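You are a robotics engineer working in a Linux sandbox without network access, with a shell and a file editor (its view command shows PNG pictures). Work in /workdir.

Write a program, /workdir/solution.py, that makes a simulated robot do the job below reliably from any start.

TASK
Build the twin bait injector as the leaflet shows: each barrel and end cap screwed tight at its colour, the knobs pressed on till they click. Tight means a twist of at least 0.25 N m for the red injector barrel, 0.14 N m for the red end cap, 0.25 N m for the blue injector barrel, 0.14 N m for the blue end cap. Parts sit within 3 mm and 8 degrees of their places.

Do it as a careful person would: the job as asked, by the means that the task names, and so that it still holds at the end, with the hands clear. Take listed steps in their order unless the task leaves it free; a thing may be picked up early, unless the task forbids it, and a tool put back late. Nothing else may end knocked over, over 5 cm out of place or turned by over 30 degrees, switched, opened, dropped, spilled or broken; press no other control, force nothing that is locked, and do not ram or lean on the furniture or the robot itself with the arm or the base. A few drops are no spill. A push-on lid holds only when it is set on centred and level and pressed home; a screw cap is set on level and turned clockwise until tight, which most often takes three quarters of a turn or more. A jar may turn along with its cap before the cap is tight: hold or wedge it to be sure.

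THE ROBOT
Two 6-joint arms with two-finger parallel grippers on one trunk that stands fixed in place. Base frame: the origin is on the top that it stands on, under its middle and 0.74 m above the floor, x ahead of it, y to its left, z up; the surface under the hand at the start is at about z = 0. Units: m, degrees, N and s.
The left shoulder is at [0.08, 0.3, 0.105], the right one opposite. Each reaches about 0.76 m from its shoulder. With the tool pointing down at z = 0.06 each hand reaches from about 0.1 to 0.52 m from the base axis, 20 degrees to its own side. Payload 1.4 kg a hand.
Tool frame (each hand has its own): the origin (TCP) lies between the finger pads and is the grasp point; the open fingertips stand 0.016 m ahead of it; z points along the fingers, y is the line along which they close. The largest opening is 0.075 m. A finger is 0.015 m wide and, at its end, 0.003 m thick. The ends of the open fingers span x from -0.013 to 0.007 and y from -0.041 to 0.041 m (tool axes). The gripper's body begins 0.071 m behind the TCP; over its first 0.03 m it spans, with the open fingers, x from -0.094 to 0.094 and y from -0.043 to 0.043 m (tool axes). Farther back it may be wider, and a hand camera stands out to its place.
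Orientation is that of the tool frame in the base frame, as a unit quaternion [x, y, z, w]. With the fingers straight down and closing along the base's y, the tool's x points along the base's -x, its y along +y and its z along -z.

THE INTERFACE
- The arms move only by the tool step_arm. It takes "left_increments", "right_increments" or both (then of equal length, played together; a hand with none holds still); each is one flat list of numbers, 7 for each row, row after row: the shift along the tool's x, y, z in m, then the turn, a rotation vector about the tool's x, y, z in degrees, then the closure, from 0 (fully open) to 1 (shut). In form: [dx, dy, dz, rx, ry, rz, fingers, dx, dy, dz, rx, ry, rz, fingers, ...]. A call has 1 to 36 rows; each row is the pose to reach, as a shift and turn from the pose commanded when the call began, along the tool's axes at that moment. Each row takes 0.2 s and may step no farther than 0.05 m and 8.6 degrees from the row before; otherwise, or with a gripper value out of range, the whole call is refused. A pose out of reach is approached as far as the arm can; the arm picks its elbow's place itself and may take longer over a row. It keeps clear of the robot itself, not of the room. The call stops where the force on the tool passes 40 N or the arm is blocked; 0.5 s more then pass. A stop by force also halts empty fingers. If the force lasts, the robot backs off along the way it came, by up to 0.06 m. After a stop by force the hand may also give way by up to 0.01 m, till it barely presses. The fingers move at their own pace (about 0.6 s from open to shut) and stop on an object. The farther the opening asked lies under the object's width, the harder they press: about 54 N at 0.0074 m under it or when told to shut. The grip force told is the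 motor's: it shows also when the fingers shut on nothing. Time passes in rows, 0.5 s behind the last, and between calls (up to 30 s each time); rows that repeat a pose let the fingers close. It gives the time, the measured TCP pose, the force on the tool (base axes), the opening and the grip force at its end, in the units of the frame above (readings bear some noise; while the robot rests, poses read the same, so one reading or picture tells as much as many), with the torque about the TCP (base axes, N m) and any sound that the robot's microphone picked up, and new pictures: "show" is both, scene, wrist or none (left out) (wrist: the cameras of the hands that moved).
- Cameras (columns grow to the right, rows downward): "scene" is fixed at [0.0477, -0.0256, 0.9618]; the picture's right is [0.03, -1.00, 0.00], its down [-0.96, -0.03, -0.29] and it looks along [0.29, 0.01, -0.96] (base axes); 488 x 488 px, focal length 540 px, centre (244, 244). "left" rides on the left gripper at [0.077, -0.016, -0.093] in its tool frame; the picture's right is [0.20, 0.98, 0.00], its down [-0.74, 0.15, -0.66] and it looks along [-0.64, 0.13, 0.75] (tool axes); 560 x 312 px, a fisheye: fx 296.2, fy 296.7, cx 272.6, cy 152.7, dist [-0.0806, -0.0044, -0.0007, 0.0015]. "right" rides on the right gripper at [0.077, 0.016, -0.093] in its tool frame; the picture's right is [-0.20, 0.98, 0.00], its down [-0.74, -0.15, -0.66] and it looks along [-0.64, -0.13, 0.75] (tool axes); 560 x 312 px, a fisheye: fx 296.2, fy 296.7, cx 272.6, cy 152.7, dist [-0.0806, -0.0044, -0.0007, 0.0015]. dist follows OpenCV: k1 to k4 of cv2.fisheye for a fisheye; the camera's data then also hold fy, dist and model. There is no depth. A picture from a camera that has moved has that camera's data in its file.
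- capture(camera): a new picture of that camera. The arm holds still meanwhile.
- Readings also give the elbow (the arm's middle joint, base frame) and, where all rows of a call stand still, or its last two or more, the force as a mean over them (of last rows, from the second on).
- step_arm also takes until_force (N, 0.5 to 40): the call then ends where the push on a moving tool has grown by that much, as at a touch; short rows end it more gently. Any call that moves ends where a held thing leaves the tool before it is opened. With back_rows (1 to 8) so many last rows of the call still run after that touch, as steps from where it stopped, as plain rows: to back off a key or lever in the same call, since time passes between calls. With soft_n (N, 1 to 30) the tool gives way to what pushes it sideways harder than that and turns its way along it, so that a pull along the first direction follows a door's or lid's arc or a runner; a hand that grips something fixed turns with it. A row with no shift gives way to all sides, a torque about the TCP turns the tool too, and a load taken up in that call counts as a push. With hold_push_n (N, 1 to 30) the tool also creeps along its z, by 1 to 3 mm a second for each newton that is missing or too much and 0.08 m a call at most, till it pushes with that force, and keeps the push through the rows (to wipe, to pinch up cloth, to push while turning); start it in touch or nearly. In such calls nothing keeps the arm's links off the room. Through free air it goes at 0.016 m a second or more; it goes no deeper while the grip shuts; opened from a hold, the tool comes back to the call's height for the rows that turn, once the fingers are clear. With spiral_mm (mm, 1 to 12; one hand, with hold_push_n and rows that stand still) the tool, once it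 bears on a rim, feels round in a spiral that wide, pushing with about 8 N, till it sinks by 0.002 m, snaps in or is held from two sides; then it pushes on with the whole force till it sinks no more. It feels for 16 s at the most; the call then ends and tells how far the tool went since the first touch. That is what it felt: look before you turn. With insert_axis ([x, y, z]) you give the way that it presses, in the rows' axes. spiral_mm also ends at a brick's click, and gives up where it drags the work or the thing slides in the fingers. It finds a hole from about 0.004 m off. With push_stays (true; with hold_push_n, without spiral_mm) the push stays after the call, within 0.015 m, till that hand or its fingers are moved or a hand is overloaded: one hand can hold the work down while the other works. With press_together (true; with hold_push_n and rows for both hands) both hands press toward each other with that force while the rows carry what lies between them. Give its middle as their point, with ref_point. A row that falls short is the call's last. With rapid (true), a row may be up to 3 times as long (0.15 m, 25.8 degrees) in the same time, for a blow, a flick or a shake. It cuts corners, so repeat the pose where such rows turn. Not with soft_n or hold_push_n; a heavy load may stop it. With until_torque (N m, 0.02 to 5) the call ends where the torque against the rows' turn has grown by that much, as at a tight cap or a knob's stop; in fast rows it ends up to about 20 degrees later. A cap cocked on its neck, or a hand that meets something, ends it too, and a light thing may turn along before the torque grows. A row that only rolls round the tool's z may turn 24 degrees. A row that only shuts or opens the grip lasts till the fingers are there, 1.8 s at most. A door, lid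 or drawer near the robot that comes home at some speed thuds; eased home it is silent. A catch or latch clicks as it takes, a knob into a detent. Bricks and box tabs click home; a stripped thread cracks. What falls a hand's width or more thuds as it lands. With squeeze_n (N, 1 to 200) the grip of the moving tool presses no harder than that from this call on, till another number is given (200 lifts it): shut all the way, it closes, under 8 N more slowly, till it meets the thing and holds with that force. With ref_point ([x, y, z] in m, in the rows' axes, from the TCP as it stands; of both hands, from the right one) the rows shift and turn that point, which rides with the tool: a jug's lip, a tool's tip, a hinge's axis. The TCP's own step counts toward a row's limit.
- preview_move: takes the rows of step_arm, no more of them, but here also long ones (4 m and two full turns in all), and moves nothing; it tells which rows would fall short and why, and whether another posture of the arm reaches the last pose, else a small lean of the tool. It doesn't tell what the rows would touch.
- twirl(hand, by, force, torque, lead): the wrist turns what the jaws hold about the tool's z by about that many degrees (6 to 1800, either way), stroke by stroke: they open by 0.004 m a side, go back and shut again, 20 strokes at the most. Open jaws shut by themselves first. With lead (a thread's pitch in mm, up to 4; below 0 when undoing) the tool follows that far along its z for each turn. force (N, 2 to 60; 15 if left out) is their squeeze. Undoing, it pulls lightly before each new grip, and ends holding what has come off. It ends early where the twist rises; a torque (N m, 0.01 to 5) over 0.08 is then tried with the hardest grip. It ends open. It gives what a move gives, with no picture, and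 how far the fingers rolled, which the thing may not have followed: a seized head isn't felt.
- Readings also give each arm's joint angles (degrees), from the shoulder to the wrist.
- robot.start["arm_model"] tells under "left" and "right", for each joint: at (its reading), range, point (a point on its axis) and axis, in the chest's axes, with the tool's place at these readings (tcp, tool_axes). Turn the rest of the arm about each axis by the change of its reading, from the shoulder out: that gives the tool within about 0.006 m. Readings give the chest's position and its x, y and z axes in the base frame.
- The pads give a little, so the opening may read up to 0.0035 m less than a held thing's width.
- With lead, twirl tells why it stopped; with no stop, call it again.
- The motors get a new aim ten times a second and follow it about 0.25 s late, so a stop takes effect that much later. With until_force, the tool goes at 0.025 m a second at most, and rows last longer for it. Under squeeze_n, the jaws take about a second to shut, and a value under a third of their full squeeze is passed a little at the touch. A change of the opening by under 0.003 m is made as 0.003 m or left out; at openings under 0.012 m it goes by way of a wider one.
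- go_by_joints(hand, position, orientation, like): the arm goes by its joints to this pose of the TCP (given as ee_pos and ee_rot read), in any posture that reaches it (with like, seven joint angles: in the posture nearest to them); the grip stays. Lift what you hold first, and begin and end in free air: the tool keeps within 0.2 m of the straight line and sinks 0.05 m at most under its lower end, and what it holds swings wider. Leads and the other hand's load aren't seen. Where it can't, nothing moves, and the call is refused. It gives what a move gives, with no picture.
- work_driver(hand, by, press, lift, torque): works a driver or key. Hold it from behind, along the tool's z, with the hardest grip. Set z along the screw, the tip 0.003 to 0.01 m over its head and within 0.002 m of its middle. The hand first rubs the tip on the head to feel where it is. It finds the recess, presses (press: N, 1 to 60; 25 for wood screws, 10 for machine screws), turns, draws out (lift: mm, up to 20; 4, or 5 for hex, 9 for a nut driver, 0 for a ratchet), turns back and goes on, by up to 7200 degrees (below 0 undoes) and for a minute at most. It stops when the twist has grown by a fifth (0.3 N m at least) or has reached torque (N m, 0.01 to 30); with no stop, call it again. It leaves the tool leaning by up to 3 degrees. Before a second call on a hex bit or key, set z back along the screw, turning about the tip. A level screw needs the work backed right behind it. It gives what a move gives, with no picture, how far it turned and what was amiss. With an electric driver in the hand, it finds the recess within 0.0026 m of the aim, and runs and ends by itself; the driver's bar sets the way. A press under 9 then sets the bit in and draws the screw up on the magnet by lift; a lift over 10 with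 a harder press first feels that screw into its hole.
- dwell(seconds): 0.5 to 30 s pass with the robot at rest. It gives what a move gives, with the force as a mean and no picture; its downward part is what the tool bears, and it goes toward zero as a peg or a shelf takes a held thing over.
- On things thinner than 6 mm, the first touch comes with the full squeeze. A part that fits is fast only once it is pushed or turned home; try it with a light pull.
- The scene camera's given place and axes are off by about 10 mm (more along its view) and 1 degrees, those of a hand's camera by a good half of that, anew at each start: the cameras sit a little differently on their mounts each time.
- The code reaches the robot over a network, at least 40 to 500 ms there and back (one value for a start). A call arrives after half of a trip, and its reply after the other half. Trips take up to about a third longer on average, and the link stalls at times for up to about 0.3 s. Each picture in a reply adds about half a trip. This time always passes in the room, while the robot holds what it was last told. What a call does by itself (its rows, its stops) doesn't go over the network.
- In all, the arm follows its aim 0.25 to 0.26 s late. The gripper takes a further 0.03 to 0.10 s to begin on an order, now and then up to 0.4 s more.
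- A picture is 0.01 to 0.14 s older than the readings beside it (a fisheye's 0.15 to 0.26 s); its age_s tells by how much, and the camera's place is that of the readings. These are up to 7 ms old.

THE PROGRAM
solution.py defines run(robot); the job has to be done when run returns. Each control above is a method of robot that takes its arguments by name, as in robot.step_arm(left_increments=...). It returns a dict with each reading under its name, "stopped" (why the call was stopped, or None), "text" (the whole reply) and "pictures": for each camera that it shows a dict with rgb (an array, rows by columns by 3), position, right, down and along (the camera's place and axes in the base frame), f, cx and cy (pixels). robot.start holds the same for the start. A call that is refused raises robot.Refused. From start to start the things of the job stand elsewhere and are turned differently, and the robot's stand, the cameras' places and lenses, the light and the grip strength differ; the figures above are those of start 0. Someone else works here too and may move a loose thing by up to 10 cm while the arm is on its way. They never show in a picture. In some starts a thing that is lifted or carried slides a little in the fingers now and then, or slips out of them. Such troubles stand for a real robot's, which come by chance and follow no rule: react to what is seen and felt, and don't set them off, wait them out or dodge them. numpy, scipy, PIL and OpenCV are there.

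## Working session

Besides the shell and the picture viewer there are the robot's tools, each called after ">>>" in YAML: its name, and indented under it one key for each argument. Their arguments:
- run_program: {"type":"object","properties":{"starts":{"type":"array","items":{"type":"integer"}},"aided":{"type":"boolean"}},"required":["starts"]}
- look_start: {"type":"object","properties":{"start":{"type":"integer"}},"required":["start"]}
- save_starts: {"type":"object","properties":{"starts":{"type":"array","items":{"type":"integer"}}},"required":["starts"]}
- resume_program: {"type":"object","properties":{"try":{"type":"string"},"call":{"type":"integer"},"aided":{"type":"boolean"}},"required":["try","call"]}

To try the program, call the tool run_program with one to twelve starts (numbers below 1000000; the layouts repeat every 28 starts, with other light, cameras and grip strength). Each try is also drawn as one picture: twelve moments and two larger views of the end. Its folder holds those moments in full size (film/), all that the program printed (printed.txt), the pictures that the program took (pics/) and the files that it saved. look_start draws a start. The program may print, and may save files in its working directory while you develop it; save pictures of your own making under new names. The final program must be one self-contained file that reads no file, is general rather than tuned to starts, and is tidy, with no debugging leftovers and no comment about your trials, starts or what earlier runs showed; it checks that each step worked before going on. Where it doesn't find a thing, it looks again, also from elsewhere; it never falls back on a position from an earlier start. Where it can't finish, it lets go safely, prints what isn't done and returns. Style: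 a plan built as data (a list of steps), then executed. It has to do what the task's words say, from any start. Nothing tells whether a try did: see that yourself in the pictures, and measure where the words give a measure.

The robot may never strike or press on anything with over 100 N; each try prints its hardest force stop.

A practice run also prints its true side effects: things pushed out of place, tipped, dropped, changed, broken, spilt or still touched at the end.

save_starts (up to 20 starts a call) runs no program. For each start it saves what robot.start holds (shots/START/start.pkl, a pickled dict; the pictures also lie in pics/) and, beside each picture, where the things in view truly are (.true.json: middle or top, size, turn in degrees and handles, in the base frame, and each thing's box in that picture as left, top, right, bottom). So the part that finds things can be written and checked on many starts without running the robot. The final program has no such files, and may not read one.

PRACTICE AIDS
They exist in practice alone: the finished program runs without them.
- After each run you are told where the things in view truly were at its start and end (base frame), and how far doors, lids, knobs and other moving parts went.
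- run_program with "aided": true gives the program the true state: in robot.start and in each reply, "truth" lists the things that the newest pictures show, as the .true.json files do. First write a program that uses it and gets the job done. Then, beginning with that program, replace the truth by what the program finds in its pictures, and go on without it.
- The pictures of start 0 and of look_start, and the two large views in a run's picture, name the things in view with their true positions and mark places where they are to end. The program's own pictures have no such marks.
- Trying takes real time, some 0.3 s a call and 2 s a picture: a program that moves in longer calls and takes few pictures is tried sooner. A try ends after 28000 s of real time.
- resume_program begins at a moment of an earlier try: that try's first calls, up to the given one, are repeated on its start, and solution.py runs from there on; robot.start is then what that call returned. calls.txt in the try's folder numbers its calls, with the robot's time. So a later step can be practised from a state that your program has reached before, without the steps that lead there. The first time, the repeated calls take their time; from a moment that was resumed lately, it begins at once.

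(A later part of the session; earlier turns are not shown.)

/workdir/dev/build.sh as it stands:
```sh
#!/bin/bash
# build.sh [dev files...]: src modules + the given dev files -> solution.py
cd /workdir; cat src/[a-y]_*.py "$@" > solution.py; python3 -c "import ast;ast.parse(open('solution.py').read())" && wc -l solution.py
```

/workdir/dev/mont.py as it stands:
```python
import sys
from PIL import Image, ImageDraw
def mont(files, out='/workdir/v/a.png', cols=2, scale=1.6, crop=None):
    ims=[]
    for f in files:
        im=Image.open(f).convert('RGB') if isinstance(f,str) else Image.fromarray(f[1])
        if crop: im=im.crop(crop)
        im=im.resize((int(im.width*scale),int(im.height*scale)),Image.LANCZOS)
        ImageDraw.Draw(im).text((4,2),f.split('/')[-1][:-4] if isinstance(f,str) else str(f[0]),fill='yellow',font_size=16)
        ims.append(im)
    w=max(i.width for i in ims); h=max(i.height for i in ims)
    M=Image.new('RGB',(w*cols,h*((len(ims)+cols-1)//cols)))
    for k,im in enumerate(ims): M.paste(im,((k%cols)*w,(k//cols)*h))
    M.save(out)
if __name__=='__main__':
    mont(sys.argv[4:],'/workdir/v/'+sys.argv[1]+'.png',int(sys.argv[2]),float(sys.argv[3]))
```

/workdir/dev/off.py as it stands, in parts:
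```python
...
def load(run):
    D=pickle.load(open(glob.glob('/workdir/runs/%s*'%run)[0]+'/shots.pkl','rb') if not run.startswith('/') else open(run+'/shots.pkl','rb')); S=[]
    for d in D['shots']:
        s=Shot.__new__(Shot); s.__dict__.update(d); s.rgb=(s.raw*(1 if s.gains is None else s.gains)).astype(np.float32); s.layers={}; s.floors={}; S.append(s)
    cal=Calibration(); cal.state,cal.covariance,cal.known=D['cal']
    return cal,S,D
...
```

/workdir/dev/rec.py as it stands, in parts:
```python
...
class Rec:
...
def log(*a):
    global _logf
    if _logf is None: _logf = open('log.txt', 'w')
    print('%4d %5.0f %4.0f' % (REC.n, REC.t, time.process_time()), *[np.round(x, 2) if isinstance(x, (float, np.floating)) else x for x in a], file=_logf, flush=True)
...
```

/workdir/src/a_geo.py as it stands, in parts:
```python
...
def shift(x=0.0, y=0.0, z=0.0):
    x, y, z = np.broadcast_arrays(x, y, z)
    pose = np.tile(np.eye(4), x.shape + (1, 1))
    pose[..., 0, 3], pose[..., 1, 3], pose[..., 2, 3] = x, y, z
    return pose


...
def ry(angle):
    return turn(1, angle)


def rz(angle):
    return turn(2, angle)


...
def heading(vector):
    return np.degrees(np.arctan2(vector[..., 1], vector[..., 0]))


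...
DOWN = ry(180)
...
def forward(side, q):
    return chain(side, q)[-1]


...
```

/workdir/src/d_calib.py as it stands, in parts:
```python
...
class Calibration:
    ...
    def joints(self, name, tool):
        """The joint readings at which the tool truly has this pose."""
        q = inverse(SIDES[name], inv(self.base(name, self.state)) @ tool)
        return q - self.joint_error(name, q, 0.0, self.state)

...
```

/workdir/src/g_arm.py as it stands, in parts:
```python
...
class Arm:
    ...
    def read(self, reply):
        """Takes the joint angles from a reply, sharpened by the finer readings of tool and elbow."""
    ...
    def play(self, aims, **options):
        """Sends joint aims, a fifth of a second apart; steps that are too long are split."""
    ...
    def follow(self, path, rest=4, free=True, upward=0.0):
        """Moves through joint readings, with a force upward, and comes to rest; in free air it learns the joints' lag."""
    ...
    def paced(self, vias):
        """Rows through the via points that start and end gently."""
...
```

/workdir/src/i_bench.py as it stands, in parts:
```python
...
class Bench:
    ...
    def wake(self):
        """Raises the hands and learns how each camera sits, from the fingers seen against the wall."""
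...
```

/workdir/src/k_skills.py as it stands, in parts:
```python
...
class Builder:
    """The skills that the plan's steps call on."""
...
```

```bash
cd /workdir && cat dev/e6.py && ls runs/011_start5 && tail -40 runs/011_start5/printed.txt | cut -c1-220
```

```text
np.set_printoptions(precision=2, suppress=True, linewidth=200)
FRICTION = np.array([0.3, 0.85, 0.8, 0.7, 0.62, 0.52])
class A:
    def __init__(s, robot, name):
        s.r, s.name, s.side = robot, name, SIDES[name]; s.read(robot.start); s.aim = s.q.copy(); s.bias = np.zeros(6); s.log = []
    def read(s, o):
        n = s.name; a = o[n + '_joint angles']; k = s.side
        q = np.array([-k * a[0], a[1], a[3], a[4], k * (a[5] - 90), k * a[6]])
        T = frame(Rotation.from_quat(o[n + '_ee_rot']).as_matrix(), np.array(o[n + '_ee_pos']) * 1000)
        F = chain(k, q + np.vstack([np.zeros(6), np.eye(6) * .01]))
        r = np.hstack([untwist(inv(T) @ F[-1]) / [.12, .12, .12, .06, .06, .06], (F[2][:, :3, 3] - np.array(o[n + '_elbow']) * 1000) / .15])
        J = (r[1:] - r[0]) / .01
        s.q = q - np.linalg.solve(J @ J.T + np.eye(6) / .05 ** 2, J @ r[0]); s.t = o['time']
    def play(s, aims):
        v = untwist(inv(forward(s.side, s.aim)) @ forward(s.side, np.array(aims))); v[:, :3] /= 1000
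        q0, t0, a0 = s.q, s.t, s.aim
        s.read(s.r.step_arm(**{s.name + '_increments': np.c_[v, np.zeros(len(v))].ravel().tolist()})); s.aim = np.array(aims[-1])
        s.log.append((q0, t0, a0, np.array(aims), s.q, s.t))
    def sync(s, q):
        T = forward(s.side, q)
        s.read(s.r.go_by_joints(hand=s.name, position=(T[:3, 3] / 1000).tolist(), orientation=Rotation.from_matrix(T[:3, :3]).as_quat().tolist())); s.aim = np.array(q, float)
    def go(s, q, n=6):
        s.play([s.aim + (q - s.aim) * (k + 1) / n for k in range(n)] + [q])
def run(robot):
    import pickle
    rng = np.random.default_rng(1); out = {}; f = open('out.txt', 'w')
    for name in ['left']:
        a = A(robot, name); k = a.side
        a.go(np.array([0, 10, 70, 75, 0, 0.]), 8); a.sync(np.array([-20 * k, 10, 80, 70, 0, 0.]))
        q0 = np.array([-30 * k, 15, 80, 72, 10 * k, 40 * k]); a.go(q0, 12)
        def report(tag, E):
            E = np.array(E); P = forward(k, q0 + E)[:, :3, 3] - forward(k, q0)[:3, 3]
            print(tag, E.mean(0), E.std(0), P.std(0), file=f, flush=True)
        sg = np.array([1, 1, -1, 1, 1, 1.]); F = FRICTION * sg
        for back, n, hold in [(0.7, 3, 1), (0.7, 3, 6), (1.5, 4, 6), (0.7, 10, 3)]:
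            E = []
            for i in range(9):
                goal = q0 + rng.normal(0, .3, 6)
                a.play([goal] + [goal - back * sg - F] * 3 + [goal + F - back * sg * (1 - j / n) for j in range(n + 1)] + [goal + F] * hold); E.append(a.q - goal)
            report((back, n, hold), E)
        # step response
        for d in (1.0, -1.0, 0.4, 0.4, -2):
            q = a.q.copy(); a.play([q + d * sg + np.sign(d) * F]); t = a.t
            print('step', d, (a.q - q) * sg - d, file=f)
            for i in range(4):
                a.read(robot.dwell(seconds=.5 * 2 ** i)); print('   %.1f' % (a.t - t), (a.q - q) * sg - d, file=f, flush=True)
        # integral servo
        for gain in (0.5, 0.9):
          for i in range(4):
            goal = q0 + rng.normal(0, 1, 6); aim = goal + np.sign(goal - a.q) * FRICTION; L = []
            a.play([(a.aim + aim) / 2, aim, aim, aim])
            for j in range(7):
                L.append(norm((forward(k, a.q) - forward(k, goal))[:2, 3]))
                e = goal - a.q; aim = a.aim + gain * e
                wrong = (np.abs(e) > .08) & ((aim - a.q) * np.sign(e) < .8 * FRICTION)
                aim = np.where(wrong, a.q + np.sign(e) * .8 * FRICTION + gain * e, aim)
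                a.play([aim] * 2)
            print('servo', gain, np.array(L), a.q - goal, file=f, flush=True)
        a.go(np.array([0, 10, 70, 75, 0, 0.]), 12)
calls.txt
film
film.png
out.txt
pics
printed.txt
solution.py
```

View /workdir/start0/pics/000_scene.png

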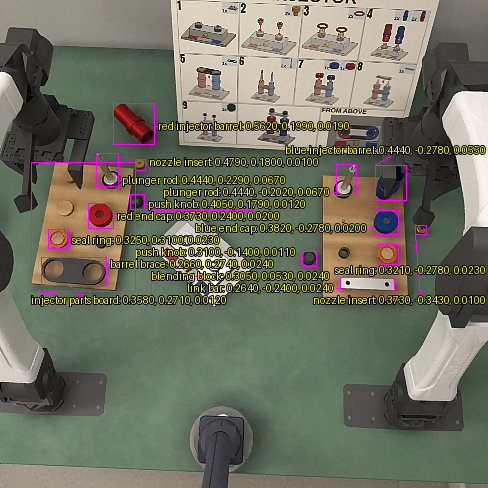

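```bash
cd /workdir && cat runs/011_start5/out.txt; cat runs/015_start0/log.txt | cut -c1-200 | tail -70
```

```text
(0.7, 3, 1) [-0.07 -0.07  0.24 -0.07 -0.   -0.08] [0.07 0.15 0.21 0.15 0.11 0.2 ] [0.47 0.43 0.39]
(0.7, 3, 6) [-0.03 -0.17  0.32 -0.16 -0.01 -0.07] [0.11 0.12 0.33 0.24 0.1  0.2 ] [0.42 0.6  0.96]
(1.5, 4, 6) [-0.02 -0.1   0.36 -0.15 -0.11 -0.1 ] [0.13 0.13 0.32 0.27 0.13 0.13] [0.7  0.52 0.84]
(0.7, 10, 3) [-0.05 -0.04  0.3  -0.15  0.05 -0.02] [0.07 0.1  0.22 0.2  0.08 0.11] [0.31 0.56 0.72]
step 1.0 [-0.02 -0.45 -0.4  -0.42 -0.16 -0.19]
   1.1 [-0.02 -0.01 -0.12  0.14 -0.18  0.06]
   2.8 [-0.01 -0.02 -0.1   0.12 -0.14  0.05]
   5.4 [ 0.02 -0.01 -0.06  0.11 -0.18  0.08]
   10.1 [ 0.09  0.04  0.05  0.1  -0.18  0.06]
step -1.0 [ 0.21  0.72 -0.16  0.24  0.09  0.27]
   1.1 [ 0.1   0.36 -0.21 -0.02 -0.28  0.05]
   2.8 [ 0.1   0.34 -0.24 -0.04 -0.28  0.05]
   5.4 [ 0.08  0.34 -0.26 -0.03 -0.29  0.06]
   10.1 [ 0.02  0.23 -0.45 -0.14 -0.28  0.03]
step 0.4 [-0.06 -0.28 -0.38 -0.39 -0.08 -0.3 ]
   1.1 [ 0.04 -0.24 -0.33 -0.34 -0.1  -0.29]
   2.8 [ 0.06 -0.21 -0.31 -0.24 -0.12 -0.18]
   5.4 [ 0.06 -0.13 -0.23 -0.18 -0.05 -0.18]
   10.1 [ 0.07 -0.09 -0.16 -0.16 -0.03 -0.13]
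step 0.4 [ 0.1  -0.42 -0.46 -0.44 -0.4  -0.37]
   1.2 [ 0.05  0.17 -0.17  0.05  0.02  0.04]
   2.9 [ 0.04  0.27 -0.08  0.09  0.03  0.04]
   5.5 [ 0.06  0.27 -0.05  0.09  0.02  0.09]
   10.2 [0.07 0.29 0.03 0.11 0.05 0.13]
step -2 [-0.31  0.66 -0.56  0.24  0.5   0.82]
   1.2 [-0.46  0.21 -0.67 -0.45  0.07  0.44]
   2.8 [-0.46  0.21 -0.68 -0.44  0.07  0.44]
   5.5 [-0.48  0.19 -0.71 -0.44  0.06  0.45]
   10.1 [-0.49  0.17 -0.75 -0.46  0.    0.41]
servo 0.5 [1.55 1.01 0.72 0.67 1.1  1.15 1.18] [-0.07 -0.08  0.27 -0.05 -0.02 -0.14]
servo 0.5 [2.02 1.31 0.37 0.98 0.39 1.06 1.42] [-0.05  0.02 -0.07 -0.1   0.16 -0.01]
servo 0.5 [0.57 1.82 1.73 1.45 1.17 0.44 1.06] [ 0.    0.05 -0.06  0.    0.01 -0.01]
servo 0.5 [1.89 0.71 0.52 0.4  0.59 0.26 0.56] [ 0.07  0.04  0.07  0.   -0.02  0.02]
servo 0.9 [0.86 0.94 0.83 0.69 0.63 0.99 0.77] [ 0.    0.24  0.01  0.21 -0.07 -0.06]
servo 0.9 [0.44 0.22 0.19 0.22 0.63 0.69 0.61] [-0.02  0.06  0.02  0.12 -0.14 -0.04]
servo 0.9 [1.56 1.49 1.27 1.28 0.63 0.72 0.56] [ 0.03  0.03  0.03  0.08 -0.03 -0.18]
servo 0.9 [1.41 0.61 0.52 0.4  0.58 0.54 0.88] [0.06 0.08 0.13 0.03 0.16 0.01]
  50   108   17 red barrel 0.71 (array([559.31, 205.22,  17.12]), np.float64(95.20501728084648))
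  50   108   17 red cap 0.76 (array([368.04, 245.54,  19.61]), np.float64(1.0979016917712074))
  50   108   17 ring at red 0.87 (array([318.61, 315.16,  23.5 ]), np.float64(0.3263653339898587))
  50   108   17 rod at red 0.83 (array([439.96, 234.86,  66.91]), np.float64(0.13392127781598936))
  50   108   17 blue barrel 0.55 (array([ 444.82, -274.41,   54.23]), np.float64(0.019689687185309536))
  50   108   17 blue cap 0.74 (array([ 382.25, -274.84,   19.86]), np.float64(1.161261167949294))
  50   108   17 ring at blue 0.81 (array([ 320.94, -274.88,   23.25]), np.float64(0.16770013725921273))
  50   108   17 rod at blue 0.86 (array([ 443.74, -197.91,   67.27]), np.float64(0.1204876023508265))
  50   108   17 brace 0.93 (array([260.56, 278.6 ,  24.44]), np.float64(0.10657671123191274))
  50   108   17 link 0.88 (array([ 263.43, -237.75,   24.24]), np.float64(0.5052629238235379))
  50   108   17 insert at red 0.59 (array([476.66, 184.97,   8.94]), np.float64(4.772974216553744))
  50   108   17 knob at red 0.66 (array([401.88, 185.06,  11.46]), np.float64(87.2742383970572))
  50   108   17 insert at blue 0.53 (array([ 374.75, -340.9 ,    8.38]), np.float64(4.13189069970433))
  50   108   17 knob at blue 0.87 (array([ 308.45, -137.05,   11.41]), np.float64(0.6253013111082062))
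  50   108   17 CHECKPOINT 50 surveyed
  50   108   17 block left [302.01  56.25 229.57] [210.   0. -90.] 24.0
  52   130   18   look {'block': 0.7, 'right board': 1.0} [301.97  56.01 229.51]
  53   134   18   settle [0.71 2.95 5.23] [-0.42  1.58  0.6  -1.22 -0.36 -0.09]
  54   136   18   settle [0.67 3.11 4.62] [-0.14  1.78  0.58 -1.43 -1.04 -0.12]
  55   138   18   settle [0.78 3.08 4.37] [-0.38  1.76  0.02 -1.38 -1.14 -0.51]
  57   149   18   set down [ 1.21 -4.09 -4.87  0.12  0.85  0.11]
  60   153   18   look {'block': 0.71} [207.66  -0.34 -89.83]
  60   153   18 CHECKPOINT 60 block
  62   158   18   look {} [207.66  -0.34 -89.83]
  64   164   18   look {'left board': 1.0} [207.57  -0.37 -89.82]
  64   164   19 inspect insert at red 2 0.73 0.43 [476.76 186.23  -0.64] 1.95 173.46
  64   164   19 plan insert at red left 1.57 True [207.47  33.88  40.  ] [  0.5   0.   25.    0.  180.    0. ]
  66   170   19   look {} [207.57  -0.37 -89.82]
  66   170   19 take insert at red 0.85 [ 0.  0. -0.] [-1.15 -0.38  0.04]
  68   176   19   settle [-0.25 -1.84 -0.77] [ 0.19 -1.1   1.11 -0.88 -0.17  0.03]
  69   178   19   settle [-4.39 -1.22 -4.12] [ 0.35 -1.13  0.4  -0.16 -0.37  0.04]
  70   181   19   gripped 17.2 17.8 [ 2.87  0.    4.2   0.   -0.87  0.  ]
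  71   183   19 Traceback (most recent call last):
  File "solution.py", line 1968, in run
    B.fit(n); checkpoint(B, n)
    ~~~~~^^^
  File "solution.py", line 1909, in fit
    self.let_go(transfer.arm, self.insert(transfer.arm, transfer.sink))
                              ~~~~~~~~~~~^^^^^^^^^^^^^^^^^^^^^^^^^^^^^
  File "solution.py", line 1864, in insert
    pose, opening = self.carry(arm, station)
                    ~~~~~~~~~~^^^^^^^^^^^^^^
  File "solution.py", line 1837, in carry
    raise NoWay(f"the {arm.held.name} cannot be set down with this grip")
<run_path>.NoWay: the insert at red cannot be set down with this grip
```

```bash
cd /workdir && cat > dev/e11.py <<'EOF'
def run(robot):
    global REC
    REC = Rec(robot); B = Builder(REC); b = B.bench; rng = np.random.default_rng(0)
    b.wake(); a = b.arms['left']; F = np.array([.35, 1.0, .9, .8, .62, .55]); out = []
    def ramped(goal, back, n, hold, knock=0):
        sg = np.sign(back); rows = [goal - back - sg * F] * 3 + [goal + sg * F - back * (1 - j / n) for j in range(n + 1)]
        if knock:
            rows = rows + [goal + sg * F] * hold
            rows = [r - (sg * F * knock * (k % 2) if k > 3 else 0) for k, r in enumerate(rows)]; return rows + [goal + sg * F * .5] * 2
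        return rows + [goal + sg * F] * hold
    def dither(goal, sg, half, n, a0=1.9, a1=.7):
        return [goal + sg * F * amp * (-1) ** k for k, amp in enumerate(np.linspace(a0, a1, n)) for _ in range(half)] + [goal] * 3
    A = np.array([.7, 1.3, -.7, .7, -.7, .7]); N = np.array([.7, 1., .7, -1.5, -.7, .7])
    cands = {'A3': lambda g: ramped(g, A, 3, 4), 'A8': lambda g: ramped(g, A, 8, 3), 'N3': lambda g: ramped(g, N, 3, 4), 'N8': lambda g: ramped(g, N, 8, 3),
             'A0': lambda g: ramped(g, A * 1.3, 1, 5), 'Ak': lambda g: ramped(g, A, 8, 5, 1.2), 'Nk': lambda g: ramped(g, N, 8, 5, 1.2),
             'D2': lambda g: dither(g, np.sign(A), 2, 8), 'D1': lambda g: dither(g, np.sign(A), 1, 16, 2.6, 1.), 'D1b': lambda g: dither(g, np.array([1, 1, 1, 1, -1, 1]), 1, 16, 2.6, 1.)}
    for x, y, z, lean in ((210, 34, 160, 10), (340, 0, 150, 18)):
        h = heading(np.array([x - 60, y - 300])); q0 = a.joints(shift(x, y, z) @ rz(h) @ ry(-lean) @ rz(40) @ DOWN); log(q0)
        a.follow(a.paced([a.q, q0]))
        for name, rows in cands.items():
            E = []; P = []
            for i in range(8):
                goal = q0 + rng.normal(0, .4, 6); a.play(rows(goal)); E.append(a.q - goal)
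                P.append(rz(-h)[:3, :3] @ ((forward(1, a.q) - forward(1, goal))[:3] @ [0, 0, 15, 1]))
            log(name, np.mean(E, 0), np.std(E, 0), np.mean(P, 0), np.std(P, 0, ddof=1)); out.append((name, q0, E, P))
    pickle.dump(out, open('out.pkl', 'wb'))
EOF
dev/build.sh dev/rec.py dev/e11.py
```

```text
1992 solution.py
```

>>> run_program:
  starts: [0,5]
  aided: true

```text
start 0: the program ran to its end; ended at 713 s after 170 calls; force stops 0; side effects: none; picture: runs/017_start0/film.png
truly, at the start (base frame, m): blending block middle [0.305, 0.053, 0.024], turned -131.0 degrees; nozzle insert middle [0.479, 0.18, 0.01], turned 84.0 degrees; seal ring middle [0.325, 0.31, 0.023], turned -92.0 degrees; plunger rod middle [0.444, 0.229, 0.067], turned -92.0 degrees; barrel brace middle [0.266, 0.274, 0.024], turned -92.0 degrees; nozzle insert middle [0.373, -0.343, 0.01], turned -113.0 degrees; seal ring middle [0.321, -0.278, 0.023], turned -90.0 degrees; plunger rod middle [0.444, -0.202, 0.067], turned -90.0 degrees; link bar middle [0.264, -0.24, 0.024], turned -90.0 degrees; red injector barrel middle [0.562, 0.199, 0.019], turned -35.0 degrees; red end cap middle [0.373, 0.24, 0.02], turned -90.0 degrees; push knob middle [0.405, 0.179, 0.012], turned 174.0 degrees; blue injector barrel middle [0.444, -0.278, 0.055], turned -90.0 degrees; blue end cap middle [0.382, -0.278, 0.02], turned -90.0 degrees; push knob middle [0.31, -0.14, 0.011], turned -26.0 degrees; injector parts board middle [0.358, 0.271, 0.012], turned -92.0 degrees
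truly, at the end (base frame, m): blending block middle [0.305, 0.053, 0.024], turned -131.0 degrees; nozzle insert middle [0.479, 0.18, 0.01], turned 84.0 degrees; plunger rod middle [0.444, 0.229, 0.067], turned -92.0 degrees; barrel brace middle [0.266, 0.274, 0.024], turned -92.0 degrees; nozzle insert middle [0.373, -0.343, 0.01], turned -113.0 degrees; seal ring middle [0.321, -0.278, 0.023], turned -90.0 degrees; plunger rod middle [0.444, -0.202, 0.067], turned -90.0 degrees; link bar middle [0.264, -0.24, 0.024], turned -90.0 degrees; red injector barrel middle [0.562, 0.199, 0.019], turned -35.0 degrees; blue injector barrel middle [0.444, -0.278, 0.055], turned -90.0 degrees; blue end cap middle [0.382, -0.278, 0.02], turned -90.0 degrees; push knob middle [0.31, -0.14, 0.011], turned -26.0 degrees; injector parts board middle [0.356, -0.24, 0.012], turned -90.0 degrees; leaflet middle [0.622, -0.101, 0.133], turned -90.0 degrees; injector parts board middle [0.358, 0.271, 0.012], turned -92.0 degrees

start 5: the program ran to its end; ended at 665 s after 170 calls; force stops 0; side effects: none; picture: runs/017_start5/film.png
truly, at the start (base frame, m): blending block middle [0.39, 0.124, 0.024], turned -84.0 degrees; nozzle insert middle [0.401, 0.348, 0.021], turned 122.0 degrees; seal ring middle [0.303, 0.361, 0.023], turned -87.0 degrees; plunger rod middle [0.429, 0.291, 0.067], turned -87.0 degrees; barrel brace middle [0.248, 0.321, 0.024], turned -87.0 degrees; nozzle insert middle [0.348, -0.183, 0.022], turned 177.0 degrees; seal ring middle [0.281, -0.194, 0.023], turned -97.0 degrees; plunger rod middle [0.412, -0.133, 0.067], turned -97.0 degrees; link bar middle [0.229, -0.149, 0.024], turned -97.0 degrees; red injector barrel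 middle [0.411, 0.43, 0.023], turned 42.0 degrees; red end cap middle [0.364, 0.364, 0.02], turned -87.0 degrees; push knob middle [0.293, 0.19, 0.012], turned 122.0 degrees; blue injector barrel middle [0.403, -0.208, 0.055], turned -97.0 degrees; blue end cap middle [0.347, -0.264, 0.008], turned -11.0 degrees; push knob middle [0.347, -0.044, 0.011], turned -76.0 degrees; injector parts board middle [0.34, 0.325, 0.012], turned -87.0 degrees
truly, at the end (base frame, m): blending block middle [0.39, 0.124, 0.024], turned -84.0 degrees; nozzle insert middle [0.401, 0.348, 0.021], turned 122.0 degrees; seal ring middle [0.303, 0.361, 0.023], turned -87.0 degrees; plunger rod middle [0.429, 0.291, 0.067], turned -87.0 degrees; barrel brace middle [0.248, 0.321, 0.024], turned -87.0 degrees; seal ring middle [0.281, -0.194, 0.023], turned -97.0 degrees; link bar middle [0.229, -0.149, 0.024], turned -97.0 degrees; red injector barrel middle [0.411, 0.43, 0.023], turned 42.0 degrees; red end cap middle [0.364, 0.364, 0.02], turned -87.0 degrees; push knob middle [0.293, 0.19, 0.012], turned 122.0 degrees; blue injector barrel middle [0.403, -0.208, 0.055], turned -97.0 degrees; blue end cap middle [0.347, -0.264, 0.008], turned -11.0 degrees; push knob middle [0.347, -0.044, 0.011], turned -76.0 degrees; injector parts board middle [0.32, -0.16, 0.012], turned -97.0 degrees; leaflet middle [0.592, 0.146, 0.133], turned -91.0 degrees; injector parts board middle [0.34, 0.325, 0.012], turned -87.0 degrees
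```

```bash
cd /workdir && for s in 0 5; do cut -c16- runs/017_start$s/log.txt; done
```

```text
 [-54.76   6.18  88.97  74.11  -1.59  34.36]
 A3 [-0.09  0.1   0.13  0.22 -0.01  0.06] [0.06 0.18 0.18 0.16 0.09 0.13] [-1.35 -0.71 -1.12] [0.61 0.38 0.36]
 A8 [-0.07  0.05  0.13  0.24 -0.05 -0.06] [0.09 0.14 0.24 0.18 0.09 0.11] [-1.55 -0.67 -0.88] [0.41 0.38 0.63]
 N3 [-0.08  0.05  0.23 -0.15  0.03 -0.08] [0.13 0.16 0.24 0.2  0.15 0.21] [-0.2  -0.31 -1.3 ] [0.52 0.45 0.56]
 N8 [-0.13  0.21  0.37 -0.17  0.   -0.04] [0.13 0.24 0.28 0.19 0.16 0.19] [-0.53 -0.71 -2.73] [0.81 0.51 1.2 ]
 A0 [-0.05  0.07  0.1   0.37  0.04 -0.04] [0.16 0.1  0.23 0.11 0.12 0.15] [-1.97 -0.31 -0.92] [0.57 0.74 0.59]
 Ak [-0.14 -0.19  0.31 -0.02  0.16 -0.13] [0.11 0.17 0.15 0.16 0.06 0.09] [-1.33 -0.31 -0.57] [0.56 0.6  0.45]
 Nk [-0.16 -0.11  0.06  0.02  0.19 -0.01] [0.08 0.2  0.17 0.07 0.05 0.11] [-0.43 -0.34  0.2 ] [0.57 0.42 1.17]
 D2 [-0.06  0.12  0.11  0.09  0.01 -0.02] [0.07 0.15 0.14 0.05 0.03 0.07] [-0.72 -0.38 -1.13] [0.66 0.56 0.77]
 D1 [ 0.03  0.34 -0.04  0.1  -0.11  0.02] [0.11 0.19 0.19 0.08 0.09 0.08] [-0.02 -0.21 -1.5 ] [0.56 0.71 1.21]
 D1b [ 0.09  0.17  0.01  0.14  0.03 -0.01] [0.12 0.12 0.15 0.15 0.05 0.1 ] [-0.57  0.53 -0.98] [0.85 0.66 0.44]
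 [-42.46  22.46  71.63  67.13  -1.86  35.85]
 A3 [-0.06 -0.06  0.02  0.22 -0.1  -0.05] [0.06 0.17 0.26 0.21 0.11 0.09] [-1.07 -0.79  0.19] [0.62 0.48 0.23]
 A8 [-0.15 -0.07 -0.13  0.21 -0.   -0.05] [0.09 0.17 0.26 0.18 0.11 0.1 ] [-0.52 -1.09  1.  ] [0.71 0.47 0.89]
 N3 [-0.09 -0.06  0.36 -0.22 -0.09  0.01] [0.08 0.24 0.27 0.22 0.05 0.11] [-0.37 -1.   -1.19] [0.56 0.61 1.71]
 N8 [-0.16  0.04  0.21 -0.06 -0.05  0.05] [0.08 0.14 0.18 0.21 0.09 0.06] [-0.42 -1.36 -1.27] [0.61 0.4  1.17]
 A0 [-0.02 -0.05  0.07  0.12 -0.04  0.03] [0.14 0.19 0.31 0.25 0.12 0.09] [-0.79 -0.33 -0.1 ] [0.56 0.92 0.49]
 Ak [-0.16 -0.24 -0.04  0.11  0.15 -0.1 ] [0.07 0.15 0.19 0.11 0.07 0.07] [-0.53 -0.68  1.68] [0.4  0.47 0.65]
 Nk [-0.19 -0.09  0.04  0.21  0.19 -0.09] [0.04 0.17 0.3  0.15 0.05 0.07] [-1.2  -0.86  0.11] [1.02 0.33 1.66]
 D2 [ 0.    0.47 -0.24  0.24  0.05  0.  ] [0.08 0.16 0.3  0.19 0.07 0.12] [ 0.07  0.19 -2.29] [0.74 0.56 1.53]
 D1 [ 0.04  0.65 -0.17  0.27  0.04  0.07] [0.14 0.29 0.26 0.17 0.09 0.12] [-0.2   0.33 -3.84] [0.61 1.05 1.34]
 D1b [-0.15  0.31 -0.2   0.11  0.09 -0.02] [0.1  0.2  0.33 0.22 0.03 0.09] [ 0.44 -0.78 -1.22] [1.63 0.74 2.24]
 [-54.76   6.18  88.97  74.11  -1.59  34.36]
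 A3 [-0.11  0.12  0.17  0.08 -0.02  0.1 ] [0.12 0.2  0.17 0.14 0.16 0.11] [-0.84 -0.78 -1.33] [0.33 0.45 0.54]
 A8 [ 0.04  0.17  0.11  0.15 -0.18 -0.06] [0.06 0.13 0.15 0.12 0.07 0.1 ] [-0.96 -0.44 -1.31] [0.42 0.23 0.42]
 N3 [-0.02  0.14  0.27 -0.02 -0.06 -0.01] [0.13 0.16 0.39 0.25 0.11 0.17] [-0.84 -0.38 -1.89] [0.95 0.7  1.22]
 N8 [-0.01  0.28  0.13  0.11 -0.13  0.  ] [0.07 0.08 0.14 0.14 0.08 0.13] [-0.77 -0.59 -1.99] [0.86 0.37 0.52]
 A0 [-0.02  0.27  0.15  0.03 -0.01  0.1 ] [0.06 0.17 0.22 0.15 0.1  0.12] [-0.46 -0.25 -2.01] [0.73 0.35 0.46]
 Ak [-0.05 -0.21  0.49 -0.24  0.07 -0.11] [0.05 0.04 0.07 0.07 0.02 0.1 ] [-0.99 -0.12 -1.18] [0.38 0.32 0.31]
 Nk [-0.04 -0.09  0.04  0.24  0.04 -0.09] [0.11 0.14 0.25 0.16 0.06 0.13] [-1.39 -0.17  0.17] [0.53 0.53 0.97]
 D2 [-0.05  0.1   0.21  0.07  0.03  0.02] [0.05 0.09 0.14 0.14 0.04 0.02] [-1.02 -0.27 -1.48] [0.37 0.34 0.35]
 D1 [ 0.05  0.39  0.03  0.05 -0.12  0.03] [0.11 0.1  0.19 0.14 0.11 0.15] [-0.01 -0.12 -2.06] [0.67 0.66 1.04]
 D1b [ 0.03  0.2   0.02  0.03 -0.04 -0.04] [0.11 0.15 0.31 0.2  0.07 0.1 ] [-0.07  0.06 -1.07] [0.78 0.61 0.81]
 [-42.46  22.46  71.63  67.13  -1.86  35.85]
 A3 [-0.    0.09 -0.08  0.15 -0.07  0.02] [0.08 0.17 0.31 0.18 0.1  0.13] [-0.29 -0.25 -0.28] [0.59 0.64 0.56]
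 A8 [-0.01  0.03  0.07  0.02 -0.11 -0.03] [0.06 0.1  0.16 0.18 0.12 0.09] [-0.33 -0.39 -0.52] [0.62 0.51 0.54]
 N3 [-0.13  0.2  -0.11  0.21  0.01  0.09] [0.1  0.23 0.28 0.17 0.1  0.1 ] [-0.33 -1.02 -0.96] [1.   0.71 1.42]
 N8 [-0.12  0.14  0.    0.15  0.08  0.03] [0.06 0.08 0.11 0.16 0.11 0.08] [-0.56 -0.69 -1.15] [0.64 0.43 0.47]
 A0 [-0.04  0.15 -0.21  0.18 -0.08  0.16] [0.1  0.26 0.34 0.21 0.08 0.12] [ 0.15 -0.61  0.01] [0.81 0.73 0.72]
 Ak [-0.11 -0.11 -0.   -0.06  0.03 -0.12] [0.08 0.16 0.24 0.18 0.04 0.08] [ 0.15 -0.62  0.76] [0.72 0.59 0.65]
 Nk [-0.13 -0.1   0.03  0.23  0.08 -0.09] [0.1  0.15 0.23 0.07 0.07 0.08] [-1.24 -0.7   0.27] [0.78 0.8  1.26]
 D2 [ 0.04  0.39 -0.16  0.21  0.03  0.05] [0.08 0.09 0.19 0.14 0.07 0.11] [-0.09  0.33 -2.05] [0.72 0.5  0.96]
 D1 [-0.02  0.67 -0.25  0.23 -0.03  0.16] [0.04 0.23 0.18 0.26 0.05 0.1 ] [ 0.34 -0.31 -3.55] [1.29 0.39 1.61]
 D1b [-0.01  0.19 -0.02  0.08  0.03  0.05] [0.1  0.15 0.34 0.17 0.08 0.09] [-0.15 -0.04 -1.32] [1.14 0.76 2.23]
```

```bash
cd /workdir && sed -n '15,200p' runs/015_start13/log.txt | cut -c1-170 | grep -v "look {" | head -70; cat > /tmp/a.py <<'EOF'
exec(open('/workdir/dev/off.py').read())
cal,S,D=load('015_start13')
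ims=[np.clip(s.rgb,0,255).astype(np.uint8) for s in S if s.n>70]
print([s.n for s in S if s.n>70])
cv2.imwrite('/workdir/v/a.png',np.vstack([np.hstack(ims[i:i+3]) for i in range(0,len(ims)-2,3)])[...,::-1])
EOF
python3 /tmp/a.py
```

```text
  50    96   17 CHECKPOINT 50 surveyed
  50    96   17 block right [ 273.42 -115.91  159.04] [ 180.  -45. -108.] 45.0
  53   119   17   settle [-3.82  1.9   3.77] [ 0.22  1.06  1.15 -1.34 -0.58 -0.47]
  54   121   17   settle [-3.5   1.6   2.99] [-0.16  1.12  1.18 -1.45 -1.81 -0.13]
  55   123   17   settle [-3.64  2.18  2.22] [ 0.18  1.09  1.04 -1.21 -1.77 -0.39]
  58   135   17   set down [ 5.09  0.6  -2.63 -0.02  1.13 -0.11]
  61   139   17 CHECKPOINT 61 block
  65   148   18 inspect insert at red 2 0.67 0.33 [353.61 -33.07   4.53] 69.91 89.31
  65   148   19 plan insert at red left -5.95 False [178.  182.    0.5] [ -6.96   0.    21.65   0.   145.     0.  ]
  68   158   19 take insert at red 0.78 [ 0.26 -0.05  0.13] [-0.07 -0.46 -0.34]
  70   164   19   settle [-0.7   0.73  1.04] [ 0.03  1.23  0.55 -0.64 -0.69 -0.36]
  71   166   19   settle [-0.11  0.91  0.34] [-0.03  1.19 -1.01  0.   -0.08  0.66]
  72   168   19   gripped 16.8 17.8 [ 0.16  0.   -0.91  0.   -0.06  0.  ]
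  76   176   19   held 0.81 [ 0.35  0.26 -1.02 -0.05 -0.31  0.01]
  84   196   20 inspect insert at red 2 0.77 0.46 [176.64 184.66   0.09] 1.69 59.88
  84   196   21 plan insert at red left 1.89 True [190.64 -12.71  40.  ] [  0.5   0.   25.    0.  180.    0. ]
  86   205   21 take insert at red 0.78 [-0.  0.  0.] [ 0.36  0.35 -0.25]
  88   210   21   settle [-0.45 -0.16  0.25] [-0.04  0.64  0.71 -0.48 -0.02  0.43]
  89   212   21   gripped 16.8 17.8 [ 0.37  0.   -0.25  0.   -0.05  0.  ]
  93   219   21   held 0.14 [-1.12  0.17 -0.83 -0.03  2.33  0.  ]
  93   219   21   held 0.59 [-4.22 -0.16 -5.15 -0.03  8.23  0.  ]
  93   219   21   over [-4.7   0.77 16.61 -0.3   7.79  0.13]
  94   223   21   settle [-1.24  3.94 -1.49] [-0.07 -1.59  1.1  -1.71 -0.49  0.4 ]
  95   225   21   settle [-1.66  4.29 -2.15] [ 0.03 -1.35  0.55 -1.38  0.46  0.01]
  96   227   21   settle [-0.8   3.59 -1.01] [-0.1  -1.26 -1.04 -1.47 -0.49 -0.02]
  97   230   21   entered 6.06 [-5.16  0.62  6.06  0.04  0.88  0.09] [-1.1, 0.2, 1.6]
  98   232   21   lowered 4.14 [-2.3  -0.42  4.14 -0.03  0.22  0.07] [1.1, 0.5, 4.3]
 101   236   21 check insert at red True 0.73 [-0.55 -0.27  0.84 -2.68  2.12  0.04]
 101   236   21 CHECKPOINT 101 insert at red
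 106   248   22 inspect insert at blue 2 0.77 0.51 [ 391.44 -499.83    0.43] 2.08 72.23
 106   248   22 plan insert at blue right 1.88 True [169.06 -78.99  40.  ] [  0.5   0.   25.    0.  180.    0. ]
 108   254   23 take insert at blue 0.74 [0. 0. 0.] [ 1.19  0.76 -0.01]
 110   259   23   settle [-1.42 -0.88  0.24] [-0.13  1.4   0.38 -0.22  0.08 -0.12]
 111   261   23   settle [-1.8   0.54 -1.36] [ 0.25  1.19 -1.1   0.42  0.02 -0.59]
 112   263   23   gripped 16.8 17.8 [ 1.67  0.    1.37  0.   -0.4   0.  ]
 113   265   23 Traceback (most recent call last):
  File "solution.py", line 1968, in run
    B.fit(n); checkpoint(B, n)
    ~~~~~^^^
  File "solution.py", line 1909, in fit
    self.let_go(transfer.arm, self.insert(transfer.arm, transfer.sink))
                              ~~~~~~~~~~~^^^^^^^^^^^^^^^^^^^^^^^^^^^^^
  File "solution.py", line 1864, in insert
    pose, opening = self.carry(arm, station)
                    ~~~~~~~~~~^^^^^^^^^^^^^^
  File "solution.py", line 1837, in carry
    raise NoWay(f"the {arm.held.name} cannot be set down with this grip")
<run_path>.NoWay: the insert at blue cannot be set down with this grip

[76, 82, 84, 86, 93, 101, 104, 106, 108]
```

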